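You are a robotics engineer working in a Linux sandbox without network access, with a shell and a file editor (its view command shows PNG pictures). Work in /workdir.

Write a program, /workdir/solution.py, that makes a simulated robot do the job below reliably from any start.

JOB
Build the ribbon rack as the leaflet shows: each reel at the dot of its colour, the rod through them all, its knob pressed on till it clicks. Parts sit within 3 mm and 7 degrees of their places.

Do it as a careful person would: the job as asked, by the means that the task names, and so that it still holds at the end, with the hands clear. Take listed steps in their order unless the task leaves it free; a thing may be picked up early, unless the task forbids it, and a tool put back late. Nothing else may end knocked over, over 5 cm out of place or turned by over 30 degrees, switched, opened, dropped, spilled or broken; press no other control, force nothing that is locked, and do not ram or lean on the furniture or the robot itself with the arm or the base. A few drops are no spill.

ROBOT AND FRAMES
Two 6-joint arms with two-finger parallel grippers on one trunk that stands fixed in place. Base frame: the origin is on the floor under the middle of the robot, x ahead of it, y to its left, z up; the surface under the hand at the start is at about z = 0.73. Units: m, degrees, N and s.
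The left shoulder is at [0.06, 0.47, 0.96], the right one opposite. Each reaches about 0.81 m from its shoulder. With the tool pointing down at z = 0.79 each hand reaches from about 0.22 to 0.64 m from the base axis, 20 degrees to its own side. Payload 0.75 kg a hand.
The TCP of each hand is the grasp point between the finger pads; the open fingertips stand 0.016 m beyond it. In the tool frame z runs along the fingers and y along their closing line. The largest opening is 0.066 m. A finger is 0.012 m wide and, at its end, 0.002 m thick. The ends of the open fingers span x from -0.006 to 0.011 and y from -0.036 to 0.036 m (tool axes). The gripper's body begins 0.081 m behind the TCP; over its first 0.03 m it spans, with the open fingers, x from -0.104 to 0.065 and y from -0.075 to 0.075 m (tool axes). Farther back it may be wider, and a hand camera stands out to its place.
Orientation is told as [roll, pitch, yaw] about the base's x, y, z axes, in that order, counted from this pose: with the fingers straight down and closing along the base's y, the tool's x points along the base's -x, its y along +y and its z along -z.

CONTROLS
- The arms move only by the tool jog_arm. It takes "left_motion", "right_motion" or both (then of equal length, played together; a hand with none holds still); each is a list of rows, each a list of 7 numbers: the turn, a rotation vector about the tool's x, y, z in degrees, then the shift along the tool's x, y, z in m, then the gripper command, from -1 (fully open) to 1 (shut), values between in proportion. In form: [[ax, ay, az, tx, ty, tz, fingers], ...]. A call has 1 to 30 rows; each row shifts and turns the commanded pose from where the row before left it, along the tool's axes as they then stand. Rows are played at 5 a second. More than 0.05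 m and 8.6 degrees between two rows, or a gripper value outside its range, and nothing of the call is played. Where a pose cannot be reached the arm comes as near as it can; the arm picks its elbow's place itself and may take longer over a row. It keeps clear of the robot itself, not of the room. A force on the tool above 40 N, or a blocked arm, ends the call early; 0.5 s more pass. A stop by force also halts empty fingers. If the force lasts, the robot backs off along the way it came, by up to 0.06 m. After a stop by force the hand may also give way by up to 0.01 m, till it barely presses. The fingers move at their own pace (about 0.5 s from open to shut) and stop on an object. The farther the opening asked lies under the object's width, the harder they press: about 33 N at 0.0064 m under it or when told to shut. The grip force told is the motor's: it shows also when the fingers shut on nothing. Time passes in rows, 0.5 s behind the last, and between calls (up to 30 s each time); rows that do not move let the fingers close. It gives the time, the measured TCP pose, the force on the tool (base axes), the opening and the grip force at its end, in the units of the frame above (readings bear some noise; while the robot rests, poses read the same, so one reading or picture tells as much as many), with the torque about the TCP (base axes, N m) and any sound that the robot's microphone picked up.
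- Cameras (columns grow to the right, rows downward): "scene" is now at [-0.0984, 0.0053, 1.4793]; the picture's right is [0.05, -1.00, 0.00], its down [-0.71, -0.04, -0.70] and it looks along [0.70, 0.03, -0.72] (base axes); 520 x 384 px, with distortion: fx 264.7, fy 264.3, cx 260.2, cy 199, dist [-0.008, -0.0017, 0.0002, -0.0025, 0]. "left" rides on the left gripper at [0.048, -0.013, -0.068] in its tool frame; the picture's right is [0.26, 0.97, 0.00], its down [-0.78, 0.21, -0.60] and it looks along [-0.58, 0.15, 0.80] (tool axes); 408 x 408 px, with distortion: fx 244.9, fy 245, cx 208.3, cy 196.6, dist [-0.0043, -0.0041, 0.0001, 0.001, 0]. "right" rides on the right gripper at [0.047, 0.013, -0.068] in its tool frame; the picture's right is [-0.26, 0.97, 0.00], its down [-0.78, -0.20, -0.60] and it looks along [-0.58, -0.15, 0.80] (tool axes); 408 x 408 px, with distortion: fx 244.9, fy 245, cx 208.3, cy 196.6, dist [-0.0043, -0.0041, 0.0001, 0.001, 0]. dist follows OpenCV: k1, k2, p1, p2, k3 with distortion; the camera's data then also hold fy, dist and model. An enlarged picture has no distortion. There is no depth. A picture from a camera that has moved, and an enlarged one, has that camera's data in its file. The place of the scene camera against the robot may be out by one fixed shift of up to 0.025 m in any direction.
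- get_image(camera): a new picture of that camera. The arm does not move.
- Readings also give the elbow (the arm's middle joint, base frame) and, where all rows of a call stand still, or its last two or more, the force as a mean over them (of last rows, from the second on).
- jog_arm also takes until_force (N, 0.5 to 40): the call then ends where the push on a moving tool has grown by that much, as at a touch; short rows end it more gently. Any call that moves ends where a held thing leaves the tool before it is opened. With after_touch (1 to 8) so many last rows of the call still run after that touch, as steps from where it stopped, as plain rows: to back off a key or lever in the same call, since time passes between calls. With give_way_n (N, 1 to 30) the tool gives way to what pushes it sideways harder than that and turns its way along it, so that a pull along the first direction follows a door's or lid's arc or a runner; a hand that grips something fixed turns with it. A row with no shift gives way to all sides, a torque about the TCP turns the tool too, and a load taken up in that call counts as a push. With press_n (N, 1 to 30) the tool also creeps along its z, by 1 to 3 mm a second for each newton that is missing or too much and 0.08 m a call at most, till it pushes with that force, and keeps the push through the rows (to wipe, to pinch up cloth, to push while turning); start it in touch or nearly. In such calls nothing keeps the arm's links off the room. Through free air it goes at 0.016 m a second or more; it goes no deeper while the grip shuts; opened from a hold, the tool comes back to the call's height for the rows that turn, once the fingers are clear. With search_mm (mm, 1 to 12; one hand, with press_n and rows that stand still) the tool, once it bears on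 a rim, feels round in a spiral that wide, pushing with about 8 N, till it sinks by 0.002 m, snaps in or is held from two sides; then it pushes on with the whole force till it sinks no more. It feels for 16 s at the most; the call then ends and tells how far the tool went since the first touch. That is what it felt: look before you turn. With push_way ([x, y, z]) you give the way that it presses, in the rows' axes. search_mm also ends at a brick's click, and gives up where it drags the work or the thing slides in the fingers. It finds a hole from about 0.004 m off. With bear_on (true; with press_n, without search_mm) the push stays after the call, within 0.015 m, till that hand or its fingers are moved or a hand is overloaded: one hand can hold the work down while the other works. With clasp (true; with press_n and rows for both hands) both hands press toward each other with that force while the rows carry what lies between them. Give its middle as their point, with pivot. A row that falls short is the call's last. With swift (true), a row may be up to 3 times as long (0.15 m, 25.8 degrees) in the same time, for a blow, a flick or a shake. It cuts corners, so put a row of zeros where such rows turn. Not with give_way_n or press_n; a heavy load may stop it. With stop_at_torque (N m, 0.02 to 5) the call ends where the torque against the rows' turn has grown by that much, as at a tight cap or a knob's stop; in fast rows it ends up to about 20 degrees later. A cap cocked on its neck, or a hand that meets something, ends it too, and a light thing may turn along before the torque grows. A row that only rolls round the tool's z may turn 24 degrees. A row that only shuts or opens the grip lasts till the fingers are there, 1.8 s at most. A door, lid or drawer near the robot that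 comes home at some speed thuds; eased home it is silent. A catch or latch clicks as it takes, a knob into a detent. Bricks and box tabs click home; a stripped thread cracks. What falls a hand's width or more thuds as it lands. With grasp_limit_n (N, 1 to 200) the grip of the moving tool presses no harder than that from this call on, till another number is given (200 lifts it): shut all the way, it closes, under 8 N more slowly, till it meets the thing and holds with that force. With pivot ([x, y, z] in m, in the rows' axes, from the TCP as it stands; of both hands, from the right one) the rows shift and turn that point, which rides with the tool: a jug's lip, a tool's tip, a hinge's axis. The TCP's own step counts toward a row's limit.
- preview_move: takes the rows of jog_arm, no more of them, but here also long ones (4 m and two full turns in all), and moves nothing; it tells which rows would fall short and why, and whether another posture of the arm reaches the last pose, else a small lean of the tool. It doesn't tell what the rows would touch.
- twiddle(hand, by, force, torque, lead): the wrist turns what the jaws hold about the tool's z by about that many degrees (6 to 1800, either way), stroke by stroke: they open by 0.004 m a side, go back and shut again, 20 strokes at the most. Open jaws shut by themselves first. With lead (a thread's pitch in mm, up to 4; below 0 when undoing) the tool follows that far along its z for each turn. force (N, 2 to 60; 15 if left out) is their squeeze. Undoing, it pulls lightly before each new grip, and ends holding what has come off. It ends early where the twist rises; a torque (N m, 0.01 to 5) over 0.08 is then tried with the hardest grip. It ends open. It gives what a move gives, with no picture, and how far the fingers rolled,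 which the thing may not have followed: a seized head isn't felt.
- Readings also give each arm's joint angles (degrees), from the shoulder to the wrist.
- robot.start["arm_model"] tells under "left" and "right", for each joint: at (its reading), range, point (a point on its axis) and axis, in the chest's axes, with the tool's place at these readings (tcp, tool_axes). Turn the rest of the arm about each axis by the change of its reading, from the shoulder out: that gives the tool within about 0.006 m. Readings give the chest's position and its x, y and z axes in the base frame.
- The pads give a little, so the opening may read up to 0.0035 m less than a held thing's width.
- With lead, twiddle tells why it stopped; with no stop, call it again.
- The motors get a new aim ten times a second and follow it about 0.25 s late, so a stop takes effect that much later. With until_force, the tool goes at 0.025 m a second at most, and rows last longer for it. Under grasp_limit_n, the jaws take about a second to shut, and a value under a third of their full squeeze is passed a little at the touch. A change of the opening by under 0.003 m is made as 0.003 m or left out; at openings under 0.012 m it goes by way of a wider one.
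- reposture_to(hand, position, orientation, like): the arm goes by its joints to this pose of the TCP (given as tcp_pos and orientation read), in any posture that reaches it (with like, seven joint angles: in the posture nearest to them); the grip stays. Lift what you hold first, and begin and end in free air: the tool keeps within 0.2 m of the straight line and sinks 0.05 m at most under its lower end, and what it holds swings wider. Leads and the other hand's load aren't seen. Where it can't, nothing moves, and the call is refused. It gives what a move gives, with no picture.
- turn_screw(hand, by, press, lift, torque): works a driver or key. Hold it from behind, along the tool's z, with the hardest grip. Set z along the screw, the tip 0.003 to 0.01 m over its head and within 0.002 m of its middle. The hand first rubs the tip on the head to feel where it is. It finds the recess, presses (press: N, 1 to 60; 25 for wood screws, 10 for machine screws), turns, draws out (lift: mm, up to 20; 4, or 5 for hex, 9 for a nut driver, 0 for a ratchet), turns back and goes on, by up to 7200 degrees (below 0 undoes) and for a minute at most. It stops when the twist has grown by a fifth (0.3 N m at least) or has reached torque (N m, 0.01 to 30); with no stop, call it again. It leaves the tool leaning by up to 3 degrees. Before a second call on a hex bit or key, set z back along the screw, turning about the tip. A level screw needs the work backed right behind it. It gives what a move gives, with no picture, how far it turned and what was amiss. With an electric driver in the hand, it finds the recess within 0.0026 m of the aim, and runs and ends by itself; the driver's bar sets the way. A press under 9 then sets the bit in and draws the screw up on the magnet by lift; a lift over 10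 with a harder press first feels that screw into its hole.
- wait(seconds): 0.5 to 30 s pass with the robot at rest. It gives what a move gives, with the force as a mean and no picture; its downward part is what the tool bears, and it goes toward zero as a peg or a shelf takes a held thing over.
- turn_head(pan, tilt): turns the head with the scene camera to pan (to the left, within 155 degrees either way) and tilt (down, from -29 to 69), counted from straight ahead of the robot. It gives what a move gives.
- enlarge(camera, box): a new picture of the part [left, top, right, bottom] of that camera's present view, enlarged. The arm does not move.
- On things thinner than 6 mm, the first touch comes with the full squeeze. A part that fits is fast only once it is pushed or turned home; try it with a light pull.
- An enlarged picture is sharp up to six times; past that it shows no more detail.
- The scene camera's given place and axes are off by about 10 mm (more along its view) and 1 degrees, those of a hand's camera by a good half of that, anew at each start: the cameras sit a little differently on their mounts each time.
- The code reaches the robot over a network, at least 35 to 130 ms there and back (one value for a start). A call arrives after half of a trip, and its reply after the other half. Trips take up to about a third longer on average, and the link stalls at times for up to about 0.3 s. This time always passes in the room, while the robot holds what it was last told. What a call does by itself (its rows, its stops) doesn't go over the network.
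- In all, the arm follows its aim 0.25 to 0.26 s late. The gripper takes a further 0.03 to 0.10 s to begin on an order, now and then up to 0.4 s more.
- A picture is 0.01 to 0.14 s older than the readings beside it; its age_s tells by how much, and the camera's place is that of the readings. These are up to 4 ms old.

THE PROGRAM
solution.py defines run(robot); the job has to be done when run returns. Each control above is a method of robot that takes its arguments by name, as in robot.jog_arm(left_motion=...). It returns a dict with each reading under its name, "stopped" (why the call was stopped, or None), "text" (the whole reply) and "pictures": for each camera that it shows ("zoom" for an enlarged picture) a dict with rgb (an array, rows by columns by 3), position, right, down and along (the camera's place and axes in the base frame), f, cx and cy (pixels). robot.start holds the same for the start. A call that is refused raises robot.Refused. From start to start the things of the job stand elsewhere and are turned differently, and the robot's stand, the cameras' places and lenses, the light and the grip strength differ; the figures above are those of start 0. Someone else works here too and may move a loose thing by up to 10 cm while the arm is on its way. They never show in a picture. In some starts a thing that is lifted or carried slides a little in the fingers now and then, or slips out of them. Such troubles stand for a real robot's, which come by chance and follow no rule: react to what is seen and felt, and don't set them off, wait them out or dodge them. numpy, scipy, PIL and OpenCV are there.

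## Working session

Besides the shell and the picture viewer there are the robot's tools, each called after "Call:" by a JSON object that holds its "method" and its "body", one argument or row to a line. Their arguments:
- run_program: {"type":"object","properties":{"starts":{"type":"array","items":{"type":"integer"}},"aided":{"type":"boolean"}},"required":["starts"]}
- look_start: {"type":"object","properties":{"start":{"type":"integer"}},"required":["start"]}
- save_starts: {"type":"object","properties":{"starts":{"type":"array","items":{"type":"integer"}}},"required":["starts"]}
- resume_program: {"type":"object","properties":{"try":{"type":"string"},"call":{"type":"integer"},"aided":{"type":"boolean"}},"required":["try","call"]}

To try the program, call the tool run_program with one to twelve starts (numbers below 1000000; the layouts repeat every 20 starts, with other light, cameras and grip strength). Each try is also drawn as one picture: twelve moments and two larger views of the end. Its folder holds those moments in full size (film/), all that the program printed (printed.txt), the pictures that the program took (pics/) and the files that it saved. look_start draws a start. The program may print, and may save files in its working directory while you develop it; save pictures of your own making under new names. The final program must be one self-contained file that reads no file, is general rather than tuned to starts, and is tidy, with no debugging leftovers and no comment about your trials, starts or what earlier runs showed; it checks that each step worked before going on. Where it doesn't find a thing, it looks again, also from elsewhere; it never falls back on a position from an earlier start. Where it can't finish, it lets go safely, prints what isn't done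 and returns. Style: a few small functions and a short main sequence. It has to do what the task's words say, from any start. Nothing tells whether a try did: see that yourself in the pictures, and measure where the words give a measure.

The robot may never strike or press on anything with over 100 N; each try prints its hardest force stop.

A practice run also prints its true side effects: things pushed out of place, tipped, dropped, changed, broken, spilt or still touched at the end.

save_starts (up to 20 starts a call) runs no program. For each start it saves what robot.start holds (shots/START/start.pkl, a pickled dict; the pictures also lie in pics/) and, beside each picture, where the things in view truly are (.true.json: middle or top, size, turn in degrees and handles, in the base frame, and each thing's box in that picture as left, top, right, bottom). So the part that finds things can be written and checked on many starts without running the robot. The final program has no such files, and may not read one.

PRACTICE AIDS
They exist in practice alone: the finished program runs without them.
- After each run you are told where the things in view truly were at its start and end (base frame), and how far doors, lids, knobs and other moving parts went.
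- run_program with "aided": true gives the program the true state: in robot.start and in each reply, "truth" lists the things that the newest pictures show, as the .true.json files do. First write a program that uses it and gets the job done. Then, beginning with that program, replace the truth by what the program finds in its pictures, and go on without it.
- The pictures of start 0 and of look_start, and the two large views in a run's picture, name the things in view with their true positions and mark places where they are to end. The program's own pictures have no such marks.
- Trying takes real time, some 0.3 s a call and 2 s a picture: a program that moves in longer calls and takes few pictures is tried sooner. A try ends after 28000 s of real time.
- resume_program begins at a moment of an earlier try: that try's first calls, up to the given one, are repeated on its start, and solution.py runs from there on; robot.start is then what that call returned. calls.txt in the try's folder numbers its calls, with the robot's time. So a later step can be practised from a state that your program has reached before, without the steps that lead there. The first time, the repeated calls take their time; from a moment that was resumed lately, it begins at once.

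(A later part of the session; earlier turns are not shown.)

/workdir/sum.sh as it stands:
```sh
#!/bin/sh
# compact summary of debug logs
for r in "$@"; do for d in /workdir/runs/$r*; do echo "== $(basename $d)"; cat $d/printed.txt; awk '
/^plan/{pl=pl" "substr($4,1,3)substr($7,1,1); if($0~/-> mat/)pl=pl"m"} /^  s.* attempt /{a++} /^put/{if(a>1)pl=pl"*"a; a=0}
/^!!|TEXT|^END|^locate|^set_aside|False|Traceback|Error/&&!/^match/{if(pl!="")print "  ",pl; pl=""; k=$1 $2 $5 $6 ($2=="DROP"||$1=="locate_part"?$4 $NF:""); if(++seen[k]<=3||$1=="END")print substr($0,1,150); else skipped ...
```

Call:
{"method": "run_program", "body": {
  "starts": [200,201,202,203,204,205,206,207,208,209,210,211]
}}

```text
start 200: the program ran to its end; ended at 1319 s after 957 calls; force stops 0; side effects: none; picture: runs/050_start200/film.png
truly, at the start (base frame, m): ribbon rack base middle [0.581, 0.029, 0.759], turned -94.0 degrees; rack end middle [0.402, -0.253, 0.766], turned -90.0 degrees; rack end middle [0.401, -0.343, 0.766], turned -90.0 degrees; rack divider middle [0.567, -0.204, 0.766], turned -90.0 degrees; rack divider middle [0.567, -0.252, 0.766], turned -90.0 degrees; rack divider middle [0.566, -0.3, 0.766], turned -90.0 degrees; rack divider middle [0.566, -0.348, 0.766], turned -90.0 degrees; rack divider middle [0.566, -0.396, 0.766], turned -90.0 degrees; ribbon reel middle [0.435, 0.302, 0.767], turned 0.0 degrees; ribbon reel middle [0.56, 0.226, 0.767], turned 0.0 degrees; ribbon reel middle [0.436, 0.377, 0.767], turned 0.0 degrees; ribbon reel middle [0.561, 0.376, 0.767], turned 0.0 degrees; ribbon reel middle [0.435, 0.227, 0.767], turned 0.0 degrees; ribbon reel middle [0.56, 0.301, 0.767], turned 0.0 degrees; reel rod middle [0.423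, -0.004, 0.755], turned 180.0 degrees; guide rail middle [0.376, -0.003, 0.75], turned -90.0 degrees
truly, at the end (base frame, m): ribbon rack base middle [0.534, 0.015, 0.759], turned -90.0 degrees; rack end middle [0.533, 0.117, 0.786], turned -89.0 degrees; rack end middle [0.534, -0.087, 0.786], turned 91.0 degrees; rack divider middle [0.534, 0.083, 0.786], turned -90.0 degrees; rack divider middle [0.534, 0.049, 0.786], turned -90.0 degrees; rack divider middle [0.533, 0.015, 0.786], turned -90.0 degrees; rack divider middle [0.534, -0.019, 0.786], turned -90.0 degrees; rack divider middle [0.534, -0.053, 0.786], turned -90.0 degrees; ribbon reel middle [0.533, 0.1, 0.799], turned 0.0 degrees; ribbon reel middle [0.534, 0.067, 0.799], turned 0.0 degrees; ribbon reel middle [0.534, 0.031, 0.799], turned 0.0 degrees; ribbon reel middle [0.533, -0.003, 0.799], turned 0.0 degrees; ribbon reel middle [0.533, -0.037, 0.799], turned 0.0 degrees; ribbon reel middle [0.533, -0.069, 0.799], turned 0.0 degrees; reel rod middle [0.534, 0.014, 0.798], turned -180.0 degrees; guide rail middle [0.584, 0.015, 0.787], turned -90.0 degrees

start 201: the program ran to its end; ended at 1292 s after 951 calls; force stops 0; side effects: none; picture: runs/050_start201/film.png
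truly, at the start (base frame, m): ribbon rack base middle [0.501, 0.017, 0.759], turned 76.0 degrees; rack end middle [0.346, -0.265, 0.766], turned -90.0 degrees; rack end middle [0.346, -0.355, 0.766], turned -90.0 degrees; rack divider middle [0.51, -0.214, 0.766], turned -90.0 degrees; rack divider middle [0.511, -0.262, 0.766], turned -90.0 degrees; rack divider middle [0.511, -0.31, 0.766], turned -90.0 degrees; rack divider middle [0.511, -0.358, 0.766], turned -90.0 degrees; rack divider middle [0.511, -0.406, 0.766], turned -90.0 degrees; ribbon reel middle [0.373, 0.29, 0.767], turned 0.0 degrees; ribbon reel middle [0.498, 0.216, 0.767], turned 0.0 degrees; ribbon reel middle [0.373, 0.365, 0.767], turned 0.0 degrees; ribbon reel middle [0.498, 0.366, 0.767], turned 0.0 degrees; ribbon reel middle [0.373, 0.215, 0.767], turned 0.0 degrees; ribbon reel middle [0.498, 0.291, 0.767], turned 0.0 degrees; reel rod middle [0.364, -0.016, 0.755], turned -180.0 degrees; guide rail middle [0.317, -0.015, 0.75], turned -90.0 degrees
truly, at the end (base frame, m): ribbon rack base middle [0.465, -0.008, 0.759], turned 90.0 degrees; rack end middle [0.465, 0.094, 0.786], turned -90.0 degrees; rack end middle [0.464, -0.11, 0.786], turned -90.0 degrees; rack divider middle [0.465, 0.06, 0.786], turned -90.0 degrees; rack divider middle [0.465, 0.026, 0.786], turned -90.0 degrees; rack divider middle [0.465, -0.008, 0.786], turned -90.0 degrees; rack divider middle [0.465, -0.042, 0.786], turned -90.0 degrees; rack divider middle [0.465, -0.076, 0.786], turned -90.0 degrees; ribbon reel middle [0.464, -0.094, 0.799], turned 0.0 degrees; ribbon reel middle [0.464, -0.059, 0.799], turned 0.0 degrees; ribbon reel middle [0.465, -0.027, 0.799], turned 180.0 degrees; ribbon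 reel middle [0.465, 0.008, 0.799], turned 0.0 degrees; ribbon reel middle [0.466, 0.042, 0.799], turned 0.0 degrees; ribbon reel middle [0.465, 0.077, 0.799], turned 0.0 degrees; reel rod middle [0.464, -0.007, 0.798], turned -180.0 degrees; guide rail middle [0.515, -0.009, 0.787], turned -90.0 degrees

start 202: the program ran to its end; ended at 1237 s after 967 calls; force stops 0; side effects: none; picture: runs/050_start202/film.png
truly, at the start (base frame, m): ribbon rack base middle [0.479, -0.001, 0.759], turned -89.0 degrees; rack end middle [0.359, -0.253, 0.766], turned -89.0 degrees; rack end middle [0.361, -0.343, 0.766], turned -89.0 degrees; rack divider middle [0.523, -0.2, 0.766], turned -89.0 degrees; rack divider middle [0.524, -0.248, 0.766], turned -89.0 degrees; rack divider middle [0.525, -0.296, 0.766], turned -89.0 degrees; rack divider middle [0.526, -0.344, 0.766], turned -89.0 degrees; rack divider middle [0.527, -0.392, 0.766], turned -89.0 degrees; ribbon reel middle [0.377, 0.302, 0.767], turned 1.0 degrees; ribbon reel middle [0.504, 0.23, 0.767], turned 1.0 degrees; ribbon reel middle [0.376, 0.377, 0.767], turned 1.0 degrees; ribbon reel middle [0.501, 0.38, 0.767], turned 1.0 degrees; ribbon reel middle [0.379, 0.227, 0.767], turned 1.0 degrees; ribbon reel middle [0.502, 0.305, 0.767], turned 1.0 degrees; reel rod middle [0.373, -0.004, 0.755], turned -179.0 degrees; guide rail middle [0.326, -0.004, 0.75], turned -89.0 degrees
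truly, at the end (base frame, m): ribbon rack base middle [0.479, 0.0, 0.759], turned -88.0 degrees; rack end middle [0.476, 0.102, 0.786], turned -89.0 degrees; rack end middle [0.482, -0.101, 0.786], turned -89.0 degrees; rack divider middle [0.477, 0.068, 0.786], turned -88.0 degrees; rack divider middle [0.478, 0.035, 0.786], turned -88.0 degrees; rack divider middle [0.479, 0.001, 0.786], turned -88.0 degrees; rack divider middle [0.48, -0.033, 0.786], turned -88.0 degrees; rack divider middle [0.481, -0.067, 0.786], turned -88.0 degrees; ribbon reel middle [0.477, 0.084, 0.799], turned -178.0 degrees; ribbon reel middle [0.478, 0.051, 0.799], turned 2.0 degrees; ribbon reel middle [0.479, 0.017, 0.799], turned -178.0 degrees; ribbon reel middle [0.48, -0.017, 0.799], turned 2.0 degrees; ribbon reel middle [0.48, -0.051, 0.799], turned 2.0 degrees; ribbon reel middle [0.482, -0.085, 0.799], turned 2.0 degrees; reel rod middle [0.479, -0.001, 0.798], turned -178.0 degrees; guide rail middle [0.53, 0.001, 0.787], turned -88.0 degrees

start 203: the program ran to its end; ended at 1475 s after 1130 calls; force stops 0; side effects: none; picture: runs/050_start203/film.png
truly, at the start (base frame, m): ribbon rack base middle [0.547, -0.148, 0.759], turned 88.0 degrees; rack end middle [0.392, -0.369, 0.766], turned -90.0 degrees; rack end middle [0.392, -0.459, 0.766], turned -90.0 degrees; rack divider middle [0.557, -0.319, 0.766], turned -90.0 degrees; rack divider middle [0.557, -0.367, 0.766], turned -90.0 degrees; rack divider middle [0.557, -0.415, 0.766], turned -90.0 degrees; rack divider middle [0.557, -0.463, 0.766], turned -90.0 degrees; rack divider middle [0.557, -0.511, 0.766], turned -90.0 degrees; ribbon reel middle [0.422, 0.186, 0.767],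 turned 0.0 degrees; ribbon reel middle [0.547, 0.111, 0.767], turned 0.0 degrees; ribbon reel middle [0.422, 0.261, 0.767], turned 0.0 degrees; ribbon reel middle [0.547, 0.261, 0.767], turned 0.0 degrees; ribbon reel middle [0.422, 0.111, 0.767], turned 0.0 degrees; ribbon reel middle [0.547, 0.186, 0.767], turned 0.0 degrees; reel rod middle [0.411, -0.12, 0.755], turned 180.0 degrees; guide rail middle [0.364, -0.119, 0.75], turned -90.0 degrees
truly, at the end (base frame, m): ribbon rack base middle [0.518, -0.134, 0.759], turned 89.0 degrees; rack end middle [0.52, -0.033, 0.786], turned -91.0 degrees; rack end middle [0.517, -0.237, 0.786], turned -91.0 degrees; rack divider middle [0.52, -0.067, 0.786], turned -91.0 degrees; rack divider middle [0.519, -0.101, 0.786], turned -91.0 degrees; rack divider middle [0.519, -0.134, 0.786], turned -91.0 degrees; rack divider middle [0.518, -0.169, 0.786], turned -91.0 degrees; rack divider middle [0.517, -0.203, 0.786], turned -91.0 degrees; ribbon reel middle [0.518, -0.219, 0.799], turned -1.0 degrees; ribbon reel middle [0.518, -0.185, 0.799], turned -1.0 degrees; ribbon reel middle [0.518, -0.153, 0.799], turned -2.0 degrees; ribbon reel middle [0.518, -0.116, 0.799], turned -1.0 degrees; ribbon reel middle [0.518, -0.083, 0.799], turned 179.0 degrees; ribbon reel middle [0.52, -0.052, 0.799], turned -1.0 degrees; reel rod middle [0.518, -0.133, 0.798], turned 179.0 degrees; guide rail middle [0.567, -0.137, 0.787], turned -91.0 degrees

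start 204: the program ran to its end; ended at 16 s after 10 calls; force stops 0; side effects: none; picture: runs/050_start204/film.png
truly, at the start (base frame, m): ribbon rack base middle [0.443, 0.025, 0.759], turned -99.0 degrees; rack end middle [0.31, -0.247, 0.766], turned -90.0 degrees; rack end middle [0.31, -0.337, 0.766], turned -90.0 degrees; rack divider middle [0.475, -0.198, 0.766], turned -90.0 degrees; rack divider middle [0.475, -0.246, 0.766], turned -90.0 degrees; rack divider middle [0.475, -0.294, 0.766], turned -90.0 degrees; rack divider middle [0.475, -0.342, 0.766], turned -90.0 degrees; rack divider middle [0.474, -0.39, 0.766], turned -90.0 degrees; ribbon reel middle [0.342, 0.308, 0.767], turned 0.0 degrees; ribbon reel middle [0.467, 0.233, 0.767], turned 0.0 degrees; ribbon reel middle [0.343, 0.383, 0.767], turned 0.0 degrees; ribbon reel middle [0.467, 0.383, 0.767], turned 0.0 degrees; ribbon reel middle [0.342, 0.233, 0.767], turned 0.0 degrees; ribbon reel middle [0.467, 0.308, 0.767], turned 0.0 degrees; reel rod middle [0.33, 0.002, 0.755], turned 180.0 degrees; guide rail middle [0.283, 0.003, 0.75], turned -90.0 degrees
truly, at the end (base frame, m): ribbon rack base middle [0.443, 0.025, 0.759], turned -99.0 degrees; rack end middle [0.31, -0.247, 0.766], turned -90.0 degrees; rack end middle [0.31, -0.337, 0.766], turned -90.0 degrees; rack divider middle [0.475, -0.198, 0.766], turned -90.0 degrees; rack divider middle [0.475, -0.246, 0.766], turned -90.0 degrees; rack divider middle [0.475, -0.294, 0.766], turned -90.0 degrees; rack divider middle [0.475, -0.342, 0.766], turned -90.0 degrees; rack divider middle [0.474, -0.39, 0.766], turned -90.0 degrees; ribbon reel middle [0.342, 0.308, 0.767], turned 0.0 degrees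; ribbon reel middle [0.467, 0.233, 0.767], turned 0.0 degrees; ribbon reel middle [0.343, 0.383, 0.767], turned 0.0 degrees; ribbon reel middle [0.467, 0.383, 0.767], turned 0.0 degrees; ribbon reel middle [0.342, 0.233, 0.767], turned 0.0 degrees; ribbon reel middle [0.467, 0.308, 0.767], turned 0.0 degrees; reel rod middle [0.33, 0.002, 0.755], turned 180.0 degrees; guide rail middle [0.283, 0.003, 0.75], turned -90.0 degrees
Stopped: the mat was not found. Not in place: not known

start 205: the program ran to its end; ended at 1245 s after 954 calls; force stops 0; side effects: none; picture: runs/050_start205/film.png
truly, at the start (base frame, m): ribbon rack base middle [0.524, 0.048, 0.759], turned -94.0 degrees; rack end middle [0.361, -0.269, 0.766], turned -88.0 degrees; rack end middle [0.364, -0.359, 0.766], turned -88.0 degrees; rack divider middle [0.524, -0.213, 0.766], turned -88.0 degrees; rack divider middle [0.525, -0.261, 0.766], turned -88.0 degrees; rack divider middle [0.527, -0.309, 0.766], turned -88.0 degrees; rack divider middle [0.529, -0.357, 0.766], turned -88.0 degrees; rack divider middle [0.531, -0.405, 0.766], turned -88.0 degrees; ribbon reel middle [0.37, 0.287, 0.767], turned 2.0 degrees; ribbon reel middle [0.497, 0.217, 0.767], turned 2.0 degrees; ribbon reel middle [0.367, 0.362, 0.767], turned 2.0 degrees; ribbon reel middle [0.492, 0.367, 0.767], turned 2.0 degrees; ribbon reel middle [0.372, 0.212, 0.767], turned 2.0 degrees; ribbon reel middle [0.495, 0.292, 0.767], turned 2.0 degrees; reel rod middle [0.371, -0.019, 0.755], turned -178.0 degrees; guide rail middle [0.324, -0.02, 0.75], turned -88.0 degrees
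truly, at the end (base frame, m): ribbon rack base middle [0.488, 0.005, 0.759], turned -90.0 degrees; rack end middle [0.489, 0.107, 0.786], turned -89.0 degrees; rack end middle [0.488, -0.097, 0.786], turned -89.0 degrees; rack divider middle [0.489, 0.073, 0.786], turned -90.0 degrees; rack divider middle [0.488, 0.039, 0.786], turned -90.0 degrees; rack divider middle [0.488, 0.005, 0.786], turned -90.0 degrees; rack divider middle [0.488, -0.028, 0.786], turned -90.0 degrees; rack divider middle [0.488, -0.063, 0.786], turned -90.0 degrees; ribbon reel middle [0.489, 0.089, 0.799], turned 180.0 degrees; ribbon reel middle [0.489, 0.056, 0.799], turned 0.0 degrees; ribbon reel middle [0.489, 0.022, 0.799], turned 180.0 degrees; ribbon reel middle [0.489, -0.012, 0.799], turned 0.0 degrees; ribbon reel middle [0.489, -0.046, 0.799], turned 0.0 degrees; ribbon reel middle [0.489, -0.079, 0.799], turned 0.0 degrees; reel rod middle [0.489, 0.004, 0.798], turned 180.0 degrees; guide rail middle [0.539, 0.005, 0.787], turned -90.0 degrees

start 206: the program ran to its end; ended at 1200 s after 983 calls; force stops 0; side effects: none; picture: runs/050_start206/film.png
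truly, at the start (base frame, m): ribbon rack base middle [0.488, -0.016, 0.759], turned -87.0 degrees; rack end middle [0.351, -0.306, 0.766], turned -91.0 degrees; rack end middle [0.349, -0.396, 0.766], turned -91.0 degrees; rack divider middle [0.517, -0.259, 0.766], turned -91.0 degrees; rack divider middle [0.516, -0.307, 0.766], turned -91.0 degrees; rack divider middle [0.515, -0.355, 0.766], turned -91.0 degrees; rack divider middle [0.514, -0.403, 0.766], turned -91.0 degrees; rack divider middle [0.513, -0.451, 0.766], turned -91.0 degrees; ribbon reel middle [0.39, 0.249, 0.767], turned -1.0 degrees; ribbon reel middle [0.513, 0.172, 0.767], turned -1.0 degrees; ribbon reel middle [0.391, 0.324, 0.767], turned -1.0 degrees; ribbon reel middle [0.516, 0.322, 0.767], turned -1.0 degrees; ribbon reel middle [0.388, 0.174, 0.767], turned -1.0 degrees; ribbon reel middle [0.515, 0.247, 0.767], turned -1.0 degrees; reel rod middle [0.374, -0.057, 0.755], turned 179.0 degrees; guide rail middle [0.327, -0.055, 0.75], turned -91.0 degrees
truly, at the end (base frame, m): ribbon rack base middle [0.479, -0.047, 0.759], turned -90.0 degrees; rack end middle [0.478, 0.055, 0.786], turned 89.0 degrees; rack end middle [0.48, -0.149, 0.786], turned -91.0 degrees; rack divider middle [0.478, 0.021, 0.786], turned -90.0 degrees; rack divider middle [0.479, -0.013, 0.786], turned -90.0 degrees; rack divider middle [0.479, -0.047, 0.786], turned -90.0 degrees; rack divider middle [0.479, -0.081, 0.786], turned -90.0 degrees; rack divider middle [0.48, -0.115, 0.786], turned -90.0 degrees; ribbon reel middle [0.477, 0.039, 0.799], turned 0.0 degrees; ribbon reel middle [0.477, 0.006, 0.799], turned 0.0 degrees; ribbon reel middle [0.479, -0.029, 0.799], turned -1.0 degrees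; ribbon reel middle [0.479, -0.063, 0.799], turned -1.0 degrees; ribbon reel middle [0.479, -0.097, 0.799], turned 0.0 degrees; ribbon reel middle [0.479, -0.13, 0.799], turned 0.0 degrees; reel rod middle [0.479, -0.049, 0.798], turned -180.0 degrees; guide rail middle [0.53, -0.047, 0.787], turned -90.0 degrees

start 207: the program ran to its end; ended at 1081 s after 903 calls; force stops 0; side effects: none; picture: runs/050_start207/film.png
truly, at the start (base frame, m): ribbon rack base middle [0.479, -0.061, 0.759], turned -90.0 degrees; rack end middle [0.353, -0.31, 0.766], turned -90.0 degrees; rack end middle [0.353, -0.4, 0.766], turned -90.0 degrees; rack divider middle [0.518, -0.261, 0.766], turned -90.0 degrees; rack divider middle [0.518, -0.309, 0.766], turned -90.0 degrees; rack divider middle [0.518, -0.357, 0.766], turned -90.0 degrees; rack divider middle [0.518, -0.405, 0.766], turned -90.0 degrees; rack divider middle [0.518, -0.453, 0.766], turned -90.0 degrees; ribbon reel middle [0.384, 0.245, 0.767], turned 0.0 degrees; ribbon reel middle [0.508, 0.169, 0.767], turned 0.0 degrees; ribbon reel middle [0.384, 0.32, 0.767], turned 0.0 degrees; ribbon reel middle [0.509, 0.319, 0.767], turned 0.0 degrees; ribbon reel middle [0.383, 0.17, 0.767], turned 0.0 degrees; ribbon reel middle [0.509, 0.244, 0.767], turned 0.0 degrees; reel rod middle [0.373, -0.061, 0.755], turned 180.0 degrees; guide rail middle [0.326, -0.06, 0.75], turned -90.0 degrees
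truly, at the end (base frame, m): ribbon rack base middle [0.479, -0.061, 0.759], turned -90.0 degrees; rack end middle [0.479, 0.041, 0.786], turned -90.0 degrees; rack end middle [0.478, -0.162, 0.786], turned -90.0 degrees; rack divider middle [0.478, 0.008, 0.786], turned -90.0 degrees; rack divider middle [0.479, -0.027, 0.786], turned -90.0 degrees; rack divider middle [0.479, -0.061, 0.786], turned -90.0 degrees; rack divider middle [0.479, -0.095, 0.786], turned -90.0 degrees; rack divider middle [0.479, -0.129, 0.786], turned -90.0 degrees; ribbon reel middle [0.478, 0.025, 0.799], turned 0.0 degrees; ribbon reel middle [0.478, -0.008, 0.799], turned 0.0 degrees; ribbon reel middle [0.478, -0.043, 0.799], turned 0.0 degrees; ribbon reel middle [0.479, -0.078, 0.799], turned 0.0 degrees; ribbon reel middle [0.478, -0.112, 0.799], turned 0.0 degrees; ribbon reel middle [0.478, -0.145, 0.799], turned 0.0 degrees; reel rod middle [0.478, -0.061, 0.798], turned 180.0 degrees; guide rail middle [0.529, -0.059, 0.787], turned -91.0 degrees

start 208: the program ran to its end; ended at 1458 s after 1081 calls; force stops 0; side effects: none; picture: runs/050_start208/film.png
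truly, at the start (base frame, m): ribbon rack base middle [0.53, -0.01, 0.759], turned -90.0 degrees; rack end middle [0.405, -0.26, 0.766], turned -90.0 degrees; rack end middle [0.405, -0.35, 0.766], turned -90.0 degrees; rack divider middle [0.57, -0.21, 0.766], turned -90.0 degrees; rack divider middle [0.57, -0.258, 0.766], turned -90.0 degrees; rack divider middle [0.57, -0.306, 0.766], turned -90.0 degrees; rack divider middle [0.57, -0.354, 0.766], turned -90.0 degrees; rack divider middle [0.57, -0.402, 0.766], turned -90.0 degrees; ribbon reel middle [0.434, 0.295, 0.767], turned 0.0 degrees; ribbon reel middle [0.559, 0.22, 0.767], turned 0.0 degrees; ribbon reel middle [0.434, 0.37, 0.767], turned 0.0 degrees; ribbon reel middle [0.559, 0.37, 0.767], turned 0.0 degrees; ribbon reel middle [0.434, 0.22, 0.767], turned 0.0 degrees; ribbon reel middle [0.559, 0.295, 0.767], turned 0.0 degrees; reel rod middle [0.424, -0.011, 0.755], turned -180.0 degrees; guide rail middle [0.377, -0.01, 0.75], turned -90.0 degrees
truly, at the end (base frame, m): ribbon rack base middle [0.53, -0.008, 0.759], turned -90.0 degrees; rack end middle [0.531, 0.094, 0.786], turned -91.0 degrees; rack end middle [0.53, -0.11, 0.786], turned -90.0 degrees; rack divider middle [0.531, 0.06, 0.786], turned -90.0 degrees; rack divider middle [0.531, 0.026, 0.786], turned -90.0 degrees; rack divider middle [0.53, -0.008, 0.786], turned -90.0 degrees; rack divider middle [0.53, -0.042, 0.786], turned -90.0 degrees; rack divider middle [0.53, -0.075, 0.786], turned -90.0 degrees; ribbon reel middle [0.531, 0.076, 0.799], turned 0.0 degrees; ribbon reel middle [0.531, 0.043, 0.799], turned 0.0 degrees; ribbon reel middle [0.531, 0.009, 0.799], turned 0.0 degrees; ribbon reel middle [0.531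, -0.026, 0.799], turned 0.0 degrees; ribbon reel middle [0.531, -0.057, 0.799], turned 0.0 degrees; ribbon reel middle [0.529, -0.09, 0.799], turned 0.0 degrees; reel rod middle [0.531, -0.009, 0.798], turned 180.0 degrees; guide rail middle [0.581, -0.007, 0.787], turned -90.0 degrees

start 209: the program ran to its end; ended at 1317 s after 970 calls; force stops 0; side effects: none; picture: runs/050_start209/film.png
truly, at the start (base frame, m): ribbon rack base middle [0.542, 0.1, 0.759], turned -74.0 degrees; rack end middle [0.408, -0.195, 0.766], turned -88.0 degrees; rack end middle [0.411, -0.285, 0.766], turned -88.0 degrees; rack divider middle [0.572, -0.141, 0.766], turned -88.0 degrees; rack divider middle [0.573, -0.189, 0.766], turned -88.0 degrees; rack divider middle [0.574, -0.237, 0.766], turned -88.0 degrees; rack divider middle [0.576, -0.284, 0.766], turned -88.0 degrees; rack divider middle [0.577, -0.332, 0.766], turned -88.0 degrees; ribbon reel middle [0.421, 0.36, 0.767], turned 2.0 degrees; ribbon reel middle [0.548, 0.289, 0.767], turned 2.0 degrees; ribbon reel middle [0.419, 0.435, 0.767], turned 2.0 degrees; ribbon reel middle [0.544, 0.439, 0.767], turned 2.0 degrees; ribbon reel middle [0.423, 0.285, 0.767], turned 2.0 degrees; ribbon reel middle [0.546, 0.364, 0.767], turned 2.0 degrees; reel rod middle [0.42, 0.054, 0.755], turned -178.0 degrees; guide rail middle [0.373, 0.054, 0.75], turned -88.0 degrees
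truly, at the end (base frame, m): ribbon rack base middle [0.521, 0.071, 0.759], turned -86.0 degrees; rack end middle [0.512, 0.173, 0.786], turned -85.0 degrees; rack end middle [0.529, -0.031, 0.786], turned 95.0 degrees; rack divider middle [0.515, 0.139, 0.786], turned -86.0 degrees; rack divider middle [0.518, 0.105, 0.786], turned -86.0 degrees; rack divider middle [0.52, 0.071, 0.786], turned -86.0 degrees; rack divider middle [0.523, 0.037, 0.786], turned -86.0 degrees; rack divider middle [0.525, 0.003, 0.786], turned -86.0 degrees; ribbon reel middle [0.513, 0.156, 0.799], turned -176.0 degrees; ribbon reel middle [0.517, 0.123, 0.799], turned 4.0 degrees; ribbon reel middle [0.52, 0.088, 0.799], turned -176.0 degrees; ribbon reel middle [0.523, 0.053, 0.799], turned 4.0 degrees; ribbon reel middle [0.525, 0.021, 0.799], turned 4.0 degrees; ribbon reel middle [0.526, -0.012, 0.799], turned 4.0 degrees; reel rod middle [0.52, 0.07, 0.798], turned -175.0 degrees; guide rail middle [0.571, 0.075, 0.787], turned -85.0 degrees

start 210: the program ran to its end; ended at 1295 s after 964 calls; force stops 0; side effects: none; picture: runs/050_start210/film.png
truly, at the start (base frame, m): ribbon rack base middle [0.479, -0.012, 0.759], turned -89.0 degrees; rack end middle [0.358, -0.264, 0.766], turned -89.0 degrees; rack end middle [0.359, -0.354, 0.766], turned -89.0 degrees; rack divider middle [0.522, -0.212, 0.766], turned -89.0 degrees; rack divider middle [0.523, -0.26, 0.766], turned -89.0 degrees; rack divider middle [0.523, -0.308, 0.766], turned -89.0 degrees; rack divider middle [0.524, -0.356, 0.766], turned -89.0 degrees; rack divider middle [0.525, -0.404, 0.766], turned -89.0 degrees; ribbon reel middle [0.378, 0.291, 0.767], turned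 1.0 degrees; ribbon reel middle [0.504, 0.218, 0.767], turned 1.0 degrees; ribbon reel middle [0.377, 0.366, 0.767], turned 1.0 degrees; ribbon reel middle [0.502, 0.368, 0.767], turned 1.0 degrees; ribbon reel middle [0.379, 0.216, 0.767], turned 1.0 degrees; ribbon reel middle [0.503, 0.293, 0.767], turned 1.0 degrees; reel rod middle [0.373, -0.015, 0.755], turned -179.0 degrees; guide rail middle [0.326, -0.015, 0.75], turned -89.0 degrees
truly, at the end (base frame, m): ribbon rack base middle [0.478, -0.012, 0.759], turned -89.0 degrees; rack end middle [0.476, 0.09, 0.786], turned 91.0 degrees; rack end middle [0.48, -0.113, 0.786], turned 91.0 degrees; rack divider middle [0.476, 0.057, 0.786], turned -89.0 degrees; rack divider middle [0.477, 0.023, 0.786], turned -89.0 degrees; rack divider middle [0.478, -0.012, 0.786], turned -89.0 degrees; rack divider middle [0.479, -0.045, 0.786], turned -89.0 degrees; rack divider middle [0.48, -0.079, 0.786], turned -89.0 degrees; ribbon reel middle [0.476, 0.072, 0.799], turned -179.0 degrees; ribbon reel middle [0.478, 0.038, 0.799], turned 1.0 degrees; ribbon reel middle [0.478, 0.005, 0.799], turned -179.0 degrees; ribbon reel middle [0.479, -0.028, 0.799], turned 1.0 degrees; ribbon reel middle [0.478, -0.064, 0.799], turned 1.0 degrees; ribbon reel middle [0.48, -0.094, 0.799], turned 1.0 degrees; reel rod middle [0.477, -0.013, 0.798], turned -179.0 degrees; guide rail middle [0.527, -0.01, 0.787], turned -89.0 degrees

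start 211: the program ran to its end; ended at 1223 s after 999 calls; force stops 0; side effects: none; picture: runs/050_start211/film.png
truly, at the start (base frame, m): ribbon rack base middle [0.531, -0.115, 0.759], turned -91.0 degrees; rack end middle [0.4, -0.362, 0.766], turned -91.0 degrees; rack end middle [0.398, -0.452, 0.766], turned -91.0 degrees; rack divider middle [0.566, -0.316, 0.766], turned -91.0 degrees; rack divider middle [0.565, -0.364, 0.766], turned -91.0 degrees; rack divider middle [0.564, -0.412, 0.766], turned -91.0 degrees; rack divider middle [0.562, -0.46, 0.766], turned -91.0 degrees; rack divider middle [0.561, -0.508, 0.766], turned -91.0 degrees; ribbon reel middle [0.442, 0.192, 0.767], turned -1.0 degrees; ribbon reel middle [0.565, 0.115, 0.767], turned -1.0 degrees; ribbon reel middle [0.444, 0.267, 0.767], turned -1.0 degrees; ribbon reel middle [0.569, 0.264, 0.767], turned -1.0 degrees; ribbon reel middle [0.44, 0.117, 0.767], turned -1.0 degrees; ribbon reel middle [0.567, 0.189, 0.767], turned -1.0 degrees; reel rod middle [0.425, -0.113, 0.755], turned 179.0 degrees; guide rail middle [0.378, -0.111, 0.75], turned -91.0 degrees
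truly, at the end (base frame, m): ribbon rack base middle [0.531, -0.115, 0.759], turned -91.0 degrees; rack end middle [0.533, -0.013, 0.786], turned -91.0 degrees; rack end middle [0.529, -0.217, 0.786], turned -91.0 degrees; rack divider middle [0.532, -0.047, 0.786], turned -91.0 degrees; rack divider middle [0.532, -0.081, 0.786], turned -91.0 degrees; rack divider middle [0.531, -0.115, 0.786], turned -91.0 degrees; rack divider middle [0.53, -0.149, 0.786], turned -91.0 degrees; rack divider middle [0.53, -0.183, 0.786], turned -91.0 degrees; ribbon reel middle [0.533, -0.032, 0.799], turned -1.0 degrees; ribbon reel middle [0.532, -0.066, 0.799], turned -1.0 degrees; ribbon reel middle [0.532, -0.099, 0.799], turned -1.0 degrees; ribbon reel middle [0.531, -0.134, 0.799], turned -1.0 degrees; ribbon reel middle [0.53, -0.166, 0.799], turned 179.0 degrees; ribbon reel middle [0.53, -0.199, 0.799], turned 179.0 degrees; reel rod middle [0.531, -0.117, 0.798], turned 179.0 degrees; guide rail middle [0.581, -0.116, 0.787], turned -91.0 degrees
```

```bash
cd /workdir; N=12 ./sum.sh 050 | cut -c1-170; ls runs/050_start204/pics; cat src/d_vision.py
```

```text
== 050_start200
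    endr endl endr divr divl divr divl divr divr divr reel reel reel reel reel reel rodr knol
   TEXT 830 stopped in row 5 (right hand): the arm was blocked (hand on something outside); the commanded pose is now the measured one
   TEXT 853 heard: snap | stopped in row 5 (right hand): the arm was blocked (hand on something outside); the commanded pose is now the measured one
    rail rail
END c957 1860s
== 050_start201
    endr endl endr divr divl divr divr divr divr reel reel reel reel reel reel rodrm rodl knolm knolm knor
   TEXT 847 heard: snap
    rair rair
END c951 1856s
== 050_start202
    endr endl endr divr divl divr divr divr*2 divr reel*2 reel reel reel reel reel rodr knol*2
   TEXT 827 heard: snap | stopped in row 5 (right hand): the arm was blocked (hand on something outside); the commanded pose is now the measured one
    rail*2 rair
END c967 1835s
== 050_start203
    endr endr divr divr*3 divr divr*2 divr reel reer reelm reer reel reer reel reer reer reel rodrm rodl knolm knor
   TEXT 1000 heard: snap | stopped in row 5 (left hand): the arm was blocked (hand on something outside); the commanded pose is now the measured one
    rair*2 rair
END c1130 2089s
== 050_start204
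Stopped: the mat was not found. Not in place: not known
find_mat c5 4s False [448.4 -11.0  -4.7]
find_mat c8 10s False [432.6  -1.3  -4.7]
END c10 14s
== 050_start205
    endr endl endr
   TEXT 144 stopped in row 11 (right hand): the held thing left the tool; the commanded pose is now the measured one
!! put c144 305s Missing end
locate_part c155 342s end mat [  40.0 -204.1    0.1    0.0    0.0  175.6] world middle [ 472.7 -225.3  766.1]
    endr divr divl divr divr
   TEXT 310 stopped in row 6 (right hand): the held thing left the tool; the commanded pose is now the measured one
!! put c310 604s Missing divider
locate_part c321 642s divider mat [ 113.0 -266.3    9.8   -0.1    0.4  177.6] world middle [ 547.0 -285.6  775.8]
    divr divr divr reel reel reel reel reel reel rodr knol
   TEXT 842 heard: snap
   *3 rair rail
END c954 1800s
== 050_start206
    endr endl endr divr divr divr divr divr reel reer reel reer reel reel reel reel rodr knol*2
   TEXT 866 heard: snap | stopped in row 5 (right hand): the arm was blocked (hand on something outside); the commanded pose is now the measured one
    rair rair
END c983 1774s
== 050_start207
    endr endr divr divr divr divr divr reel reer reel reer reel reel reel reel rodr knol
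   TEXT 794 heard: snap | stopped in row 5 (left hand): the arm was blocked (hand on something outside); the commanded pose is now the measured one
    rair rair
END c903 1635s
== 050_start208
    endr endl endr divr divl divr divl divr divr divr reel reer reel reel reel reel reel rodr knol
!! put c891 1746s Stuck the knob would not go into its place
   *5
set_aside c911 1780s ok
locate_part c924 1816s knob mat [-53.6 144.8  11.1  84.4  36.9  37.5] world middle [415.6 149.3 750.1]
    knol
   TEXT 967 heard: snap
    rair rair
END c1081 2119s
== 050_start209
    endr endl endr divr divl divr divl divr divl divr divr reel reel reel reel reel reel rodr knol
   TEXT 863 heard: snap
   *2 rail rail
END c970 1837s
== 050_start210
    endr endl endr
   TEXT 119 stopped in row 13 (right hand): the held thing left the tool; the commanded pose is now the measured one
!! put c119 272s Missing end
locate_part c132 312s end mat [ -46.8 -321.3   14.8  -90.6   27.3  -10.3] world middle [ 401.1 -308.7  751.8]
    endrm endr divr*2 divr divr*2 divr*2 divr reel reel reel reel reel reel rodr knol*2
   TEXT 862 heard: snap | stopped in row 5 (right hand): the arm was blocked (hand on something outside); the commanded pose is now the measured one
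    rair rair
END c964 1876s
== 050_start211
    endr endr
   TEXT 102 stopped in row 9 (right hand): the held thing left the tool; the commanded pose is now the measured one
!! put c102 201s Missing end
locate_part c113 234s end mat [   5.9 -266.3    0.1   -0.3    0.1   -0.4] world middle [ 470.0 -368.7  766.1]
    endr divr divr divr divr divr reel reer reer reel reer reel reer reel reel rodr knol*2
   TEXT 870 heard: snap
    rair rair*2
END c999 1801s
000_left.json
000_left.png
000_right.json
000_right.png
000_scene.json
000_scene.png
002_left.json
002_left.png
003_right.json
003_right.png
004_scene.json
004_scene.png
005_scene.json
005_scene.png
009_scene.json
009_scene.png
# ---------------------------------------------------------------- fitting the shapes to pictures

class View:
    """One picture, freed of distortion, and the camera body that took it."""

    def __init__(self, picture, camera):
        self.camera = camera
        self.f, self.centre = picture['f'], np.array([picture['cx'], picture['cy']])
        rgb = np.ascontiguousarray(picture['rgb'])
        if 'dist' in picture:
            lens = np.array([[self.f, 0, self.centre[0]], [0, picture['fy'], self.centre[1]], [0, 0, 1]])
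            ideal = lens.copy()
            ideal[1, 1] = self.f
            maps = cv2.initUndistortRectifyMap(lens, np.array(picture['dist'], float), None, ideal,
                                               rgb.shape[1::-1], cv2.CV_32FC1)
            rgb = cv2.remap(rgb, *maps, cv2.INTER_CUBIC, borderMode=cv2.BORDER_REPLICATE)
        self.rgb = rgb.astype(np.float32)
        self.size = np.array(rgb.shape[1::-1])

    def project(self, points):
        """Pixels of points given in the camera's frame."""
        return self.f * points[..., :2] / np.maximum(points[..., 2:], 1e-3) + self.centre

    def inside(self, pixels, margin=2):
        return ((pixels > margin) & (pixels < self.size - 1 - margin)).all(-1)

    def colours(self, pixels):
        flat = pixels.reshape(len(pixels), -1, 2).astype(np.float32)
        found = cv2.remap(self.rgb, flat[..., 0], flat[..., 1], cv2.INTER_LINEAR, borderMode=cv2.BORDER_REPLICATE)
        return found.reshape(pixels.shape[:-1] + (3,))

    def cast(self, bodies, pixels):
        return cast(bodies, self.camera.world, np.c_[(pixels - self.centre) / self.f, np.ones(len(pixels))])


class Camera(Body):
    """One of the robot's cameras; `carrier` is the pose that the readings give for what it rides on."""

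    def __init__(self, robot, name, parent=None, carrier=np.eye(4)):
        picture = robot.get_image(camera=name)['pictures'][name]
        axes = Rotation.from_matrix(np.c_[picture['right'], picture['down'], picture['along']])
        given = pose(np.array(picture['position']) * 1000, axes.as_rotvec(degrees=True))
        super().__init__(name, (), parent, inverse(carrier) @ given)
        self.robot, self.given, self.first = robot, self.local, View(picture, self)

    def view(self):
        return View(self.robot.get_image(camera=self.name)['pictures'][self.name], self)

    def close_view(self, point, width):
        """An enlarged picture of about this width round a point of the world."""
        point = carry(inverse(self.world), point)
        size = int(np.clip(width * self.first.f / np.linalg.norm(point), 70, 380))
        left, top = (int(c) for c in np.clip(self.first.project(point) - size / 2, 0, self.first.size - size))
        reply = self.robot.enlarge(camera=self.name, box=[left, top, left + size, top + size])
        return View(reply['pictures']['zoom'], self)


class Marks:
    """The points on the model's edges that a view should show, and where the picture has them."""

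    def __init__(self, view, bodies, wanted, gap=4):
        self.view, self.bodies = view, bodies
        rows = np.vstack([self.candidates(n, body, gap) for n, body in enumerate(bodies) if body in wanted])
        owner, point, pixel, across, distance, line = (rows[:, 0].astype(int), rows[:, 1:4], rows[:, 4:6],
                                                      rows[:, 6:8], rows[:, 8], rows[:, 9] > 0)
        probes = pixel + across * np.array([0, -0.5, 0.5, -2.2, 2.2])[:, None, None]
        depth, paint, normal, _ = (a.reshape((5, len(rows)) + a.shape[1:])
                                   for a in view.cast(bodies, probes.reshape(-1, 2)))
        seen = (depth[:3].max(0) > distance - 0.6) & (depth[0] > distance - 0.6)
        steady = (paint[1] == paint[3]) & (paint[2] == paint[4]) & (paint[1:3] != UNKNOWN).all(0)
        crease = (paint[1] == paint[2]) & ((normal[1] * normal[2]).sum(1) < 0.8)
        shows = np.where(line, (paint == MAT).all(0), (paint[1] != paint[2]) | crease)
        keep = seen & steady & shows
        self.owner, self.point, self.across, self.line = owner[keep], point[keep], across[keep], line[keep]
        self.sides = paint[1:3, keep]
        self.plain = ~self.line & (crease[keep] | np.isin(self.sides, (HOLE, DOT)).any(0))

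    def candidates(self, number, body, gap):
        T = body.within(self.view.camera)
        sight = inverse(T)[:3, 3] - body.edges[:, :3]
        first, second = body.edges[:, 6:9], body.edges[:, 9:12]
        faces = (first * sight).sum(1) > 0, (second * sight).sum(1) > 0
        bend = (first * second).sum(1)
        edges = body.edges[(faces[0] != faces[1]) | (faces[0] & faces[1] & ((bend < 0.8) | (bend > 0.9999)))]
        at = carry(T, edges[:, :3])
        pixel = self.view.project(at)
        along = self.view.project(at + edges[:, 3:6] @ T[:3, :3].T * 0.1) - pixel
        across = unit(along[:, ::-1] * (1, -1))
        long_enough = np.linalg.norm(along, axis=1) * at[:, 2] / self.view.f > 0.025
        rows = np.c_[np.full(len(at), number), edges[:, :3], pixel, across, np.linalg.norm(at, axis=1),
                     (edges[:, 6:9] * edges[:, 9:12]).sum(1) > 0.9999]
        rows = rows[self.view.inside(pixel, 4) & (at[:, 2] > 15) & long_enough]
        cell = np.floor(rows[:, 4:6] / (gap * (1 + rows[:, 9:10]))) @ (1, 4096)
        return rows[np.unique(cell * 64 + np.floor(np.abs(rows[:, 6]) * 3), return_index=True)[1]]

    def in_camera(self):
        frames = np.array([body.within(self.view.camera) for body in self.bodies])[self.owner]
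        return np.einsum('nij,nj->ni', frames[:, :3, :3], self.point) + frames[:, :3, 3]

    def way(self):
        """The change of colour expected across each edge; brightness counts little, since shade alters it."""
        expected = PAINT_LOGS[self.sides[1]] - PAINT_LOGS[self.sides[0]]
        return unit(expected - 0.75 * expected.mean(1, keepdims=True))

    def search(self, reach):
        """Looks up to `reach` pixels to both sides of each point for an edge of the expected colours."""
        pixel = self.view.project(self.in_camera())
        steps = np.arange(-2 * reach - 6, 2 * reach + 7) / 2
        line = pixel[:, None] + steps[:, None] * self.across[:, None]
        along = self.across[:, None, ::-1] * (1, -1)
        rgb = sum(self.view.colours(line + k * along) for k in (-1.2, 0, 1.2)) / 3
        log = np.log(rgb + 25)
        before, after = (log[:, 1:-11] + log[:, 3:-9]) / 2, (log[:, 9:-3] + log[:, 11:-1]) / 2
        way, change = self.way(), after - before
        score = np.einsum('nsc,nc->ns', change, way)
        score -= 0.5 * np.linalg.norm(hue(change) - hue(way)[:, None] * score[..., None], axis=2)
        slope = np.abs(np.einsum('nsc,nc->ns', rgb[:, 7:-5] - rgb[:, 5:-7], unit(
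            change[np.arange(len(score)), score.argmax(1)])))
        plain_slope = np.linalg.norm(rgb[:, 7:-5] - rgb[:, 5:-7], axis=2)
        browner = np.where(self.sides[1] == BROWN, 1, -1)[:, None] * (change @ (0.5, -1, 0.5))
        alike = np.isin(self.sides, (WOOD, BROWN)).all(0) & ~self.plain
        score = np.where(alike[:, None], 1.5 * browner + 0.25 * np.abs(change.mean(2)), score)
        ridge = (log[:, 6:-6] - np.maximum(before, after)).mean(2) * 6
        score = np.where(self.plain[:, None], np.linalg.norm(log[:, 8:-4] - log[:, 4:-8], axis=2) * 0.6, score)
        score = np.where(self.line[:, None], ridge, score)
        slope = np.where(self.plain[:, None], plain_slope, slope)
        slope = np.where(self.line[:, None], (2 * log[:, 6:-6] - before - after).mean(2), slope)
        steps = steps[6:-6]
        rows = np.arange(len(score))
        best = (score * (1 - 0.3 * (steps / reach) ** 2)).argmax(1)
        strength = score[rows, best]
        close = np.abs(np.arange(len(steps)) - best[:, None]) <= 3
        peak = np.where(close, slope, -np.inf).argmax(1)
        inner = np.clip(peak, 1, len(steps) - 2)
        a, b, c = (slope[rows, inner + k] for k in (-1, 0, 1))
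        shift = steps[inner] + 0.5 * np.clip((a - c) / np.minimum(2 * (a - 2 * b + c), -1e-6), -1, 1)
        self.found = pixel + shift[:, None] * self.across
        self.weight = np.clip((strength - 0.06) / 0.15, 0, 1) * (peak == inner)
        self.weight *= np.where(self.plain, 0.4 * (reach <= 4), 1) * self.view.inside(self.found)

    def misses(self):
        return ((self.view.project(self.in_camera()) - self.found) * self.across).sum(1)

    def slopes(self, free):
        """How each miss changes as each free body shifts and turns in its own frame."""
        at = self.in_camera()
        pull = np.c_[self.across, -(self.across * at[:, :2]).sum(1) / at[:, 2]] * self.view.f / at[:, 2:]
        blocks = []
        for body in free:
            T = body.within(self.view.camera)
            sign = np.array([b.rides_on(body) for b in self.bodies])[self.owner] * 1.0
            sign -= self.view.camera.rides_on(body)
            blocks.append(sign[:, None] * np.c_[pull @ T[:3, :3],
                                                np.radians(np.cross(at - T[:3, 3], pull) @ T[:3, :3])])
        return np.hstack(blocks)


def sweep(view, bodies, wanted, body, locals_, width):
    """Puts the body at the one of these local poses where the picture's contrasts fit best; returns the score."""
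    marks = Marks(view, bodies, wanted, max(5, width))
    use = ~marks.plain & ~marks.line
    if use.sum() < 8:
        return 0.0
    use = np.flatnonzero(use)[::use.sum() // 400 + 1]
    at, across, way = marks.in_camera()[use], marks.across[use], marks.way()[use]
    T = body.parent.within(view.camera) if body.parent else inverse(view.camera.world)
    moves = T @ locals_ @ inverse(T @ body.local)
    if view.camera.rides_on(body):
        moves = np.linalg.inv(moves)
    log = cv2.GaussianBlur(np.log(view.rgb + 25), (0, 0), width * 0.6)
    scores = []
    for chunk in np.array_split(moves, len(moves) // 500 + 1):
        pixel = view.project(at @ chunk[:, :3, :3].transpose(0, 2, 1) + chunk[:, None, :3, 3])
        after, before = (cv2.remap(log, (pixel + s * width * across).astype(np.float32), None, cv2.INTER_LINEAR)
                         for s in (1, -1))
        scores.append((np.tanh(((after - before) * way).sum(2) / 0.35) * view.inside(pixel, width)).mean(1))
    scores = np.concatenate(scores)
    body.local = np.array(locals_[scores.argmax()])
    return scores.max()


def hue(log):
    return log - log.mean(-1, keepdims=True)


def unlikeness(difference):
    """The size of a difference of log colours: brightness counts least, and green against purple, which light hardly alters, most."""
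    return np.linalg.norm(difference @ np.array([(0.2, 0.2, 0.2), (0.9, 0, -0.9), (1.1, -2.2, 1.1)]).T, axis=-1)


class Fit:
    """Moves the free bodies, each within its given spread, till the model's edges lie on the pictures'."""

    def __init__(self, views, bodies, free, wanted=None, reaches=(12, 7, 4, 3)):
        self.free = list(free)
        start = [body.local.copy() for body in free]
        firmness = 1 / np.maximum(np.concatenate(list(free.values())), 1e-3) ** 2
        for reach in reaches:
            self.marks = [Marks(view, bodies, wanted or bodies, 6 if reach > 4 else 4) for view in views]
            self.marks = [m for m in self.marks if len(m.owner)]
            for m in self.marks:
                m.search(reach)
            for scale in np.array([0.6, 0.35, 0.2, 0.15]) * reach:
                matrix = np.diag(firmness)
                vector = firmness * np.concatenate([twist(inverse(s) @ b.local) for s, b in zip(start, free)])
                for m in self.marks:
                    miss, slopes = m.misses(), m.slopes(self.free)
                    weight = m.weight / (1 + (miss / scale) ** 2) ** 2 / max(1, scale) ** 2
                    matrix += slopes.T @ (slopes * weight[:, None])
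                    vector += slopes.T @ (miss * weight)
                for body, step in zip(free, -np.linalg.solve(matrix, vector).reshape(-1, 6)):
                    body.local = body.local @ pose(step[:3], step[3:])
        self.covariance = np.linalg.inv(matrix)

    def agreement(self, *bodies, faint=False):
        """The share of these bodies' edge points, with or without the faint ones, that the pictures bear out, and their number."""
        good = total = 0
        for m in self.marks:
            mine = np.isin(m.owner, [n for n, b in enumerate(m.bodies) if b in bodies or not bodies]) & (faint | ~m.plain)
            good += (mine & (m.weight > 0.3 - 0.2 * m.plain) & (np.abs(m.misses()) < 1.2)).sum()
            total += mine.sum()
        return good / max(total, 1), total

    def denies(self, body):
        """Whether the pictures should show the body, and don't."""
        share, total = self.agreement(body)
        return share * total < 0.4 * total - 5


class Sighting:
    """A picture's colours set against those that the model expects, kept as they were when it was taken."""

    def __init__(self, view, bodies):
        self.view, self.back = view, inverse(view.camera.world)
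        log = np.log(cv2.GaussianBlur(view.rgb, (0, 0), 0.7)[::2, ::2] + 25)
        pixels = 2.0 * np.argwhere(np.ones(log.shape[:2]))[:, ::-1]
        depth, paint, normal, solid = (a.reshape(log.shape[:2] + a.shape[1:]) for a in view.cast(bodies, pixels))
        self.depth, self.solid = depth, solid
        tints = [np.median(log[paint == p] - PAINT_LOGS[p], 0) for p in (MAT, WOOD) if (paint == p).sum() > 200]
        untinted = log[:, :, None] - hue(np.mean(tints or [np.zeros(3)], 0))
        self.unlike = np.min([unlikeness(untinted - np.log((np.exp(PAINT_LOGS) - 25) * light + 25))
                              for light in (0.45, 0.7, 1.1)], 0)
        usual = np.minimum(np.take_along_axis(self.unlike, paint[..., None], 2), 0.55)
        faces, face = np.unique(solid * 4096 + (normal @ (900, 130, 20)).round().astype(int), return_inverse=True)
        face = face.reshape(solid.shape)
        typical = np.stack([median(log[..., c], face, np.arange(len(faces))) for c in range(3)], -1)[face]
        foreign = np.minimum(np.minimum(usual, self.unlike[..., [BLACK]]), unlikeness(log - typical)[..., None] + 0.05)
        border = cv2.morphologyEx(paint.astype(np.uint8), cv2.MORPH_GRADIENT, np.ones((3, 3)))
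        known = (paint > DOT) & (paint != BLACK) & (border == 0)
        self.evidence = np.clip((foreign - self.unlike) / 0.15, 0, 1) + np.clip((usual - self.unlike) / 0.4, -0.5, 0)
        self.evidence *= known[..., None]

    def support(self, skin, poses):
        """How well the picture bears out a part, given by points of its skin, at each of these poses."""
        T = (self.back @ poses).astype(np.float32)
        turns = T[:, :3, :3].transpose(0, 2, 1)
        at = skin[:, :3] @ turns + T[:, None, :3, 3]
        distance = np.linalg.norm(at, axis=2)
        facing = np.maximum(0, -(skin[:, 3:6] @ turns * at).sum(2) / distance)
        pixel = self.view.project(at)
        column, row = np.moveaxis(np.clip(pixel / 2 + 0.5, 0, self.view.size // 2 - 1).astype(int), 2, 0)
        shows = self.view.inside(pixel) & (distance < self.depth[row, column] + 3)
        return (facing * shows * self.evidence[row, column, skin[:, 6].astype(int)]).mean(1) * 4

    def hints(self, skin, turns):
        """Poses with these turns that put some point of the skin on a likely pixel, resting on what is behind it."""
        likely = np.maximum(self.evidence[..., np.unique(skin[:, 6]).astype(int)].max(2), 0) * (self.depth < 1500)
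        likely = (cv2.blur(likely, (3, 3)) ** 3 * likely).ravel() + 1e-9
        row, column = np.divmod(RANDOM.choice(len(likely), len(turns), p=likely / likely.sum()), self.depth.shape[1])
        eye = inverse(self.back)[:3, 3]
        rays = unit(np.c_[(2 * np.c_[column, row] - self.view.centre) / self.view.f, np.ones(len(row))]) @ self.back[:3, :3]
        points = skin[:200, :3] @ turns[:, :3, :3].transpose(0, 2, 1)
        chosen = points[np.arange(len(turns)), RANDOM.integers(200, size=len(turns))]
        height = chosen[:, 2] - points[..., 2].min(1)
        reach = np.minimum(self.depth[row, column], 1500) - height / np.maximum(-rays[:, 2], 0.2)
        poses = turns.copy()
        poses[:, :3, 3] = eye + rays * reach[:, None] - chosen
        return poses
```

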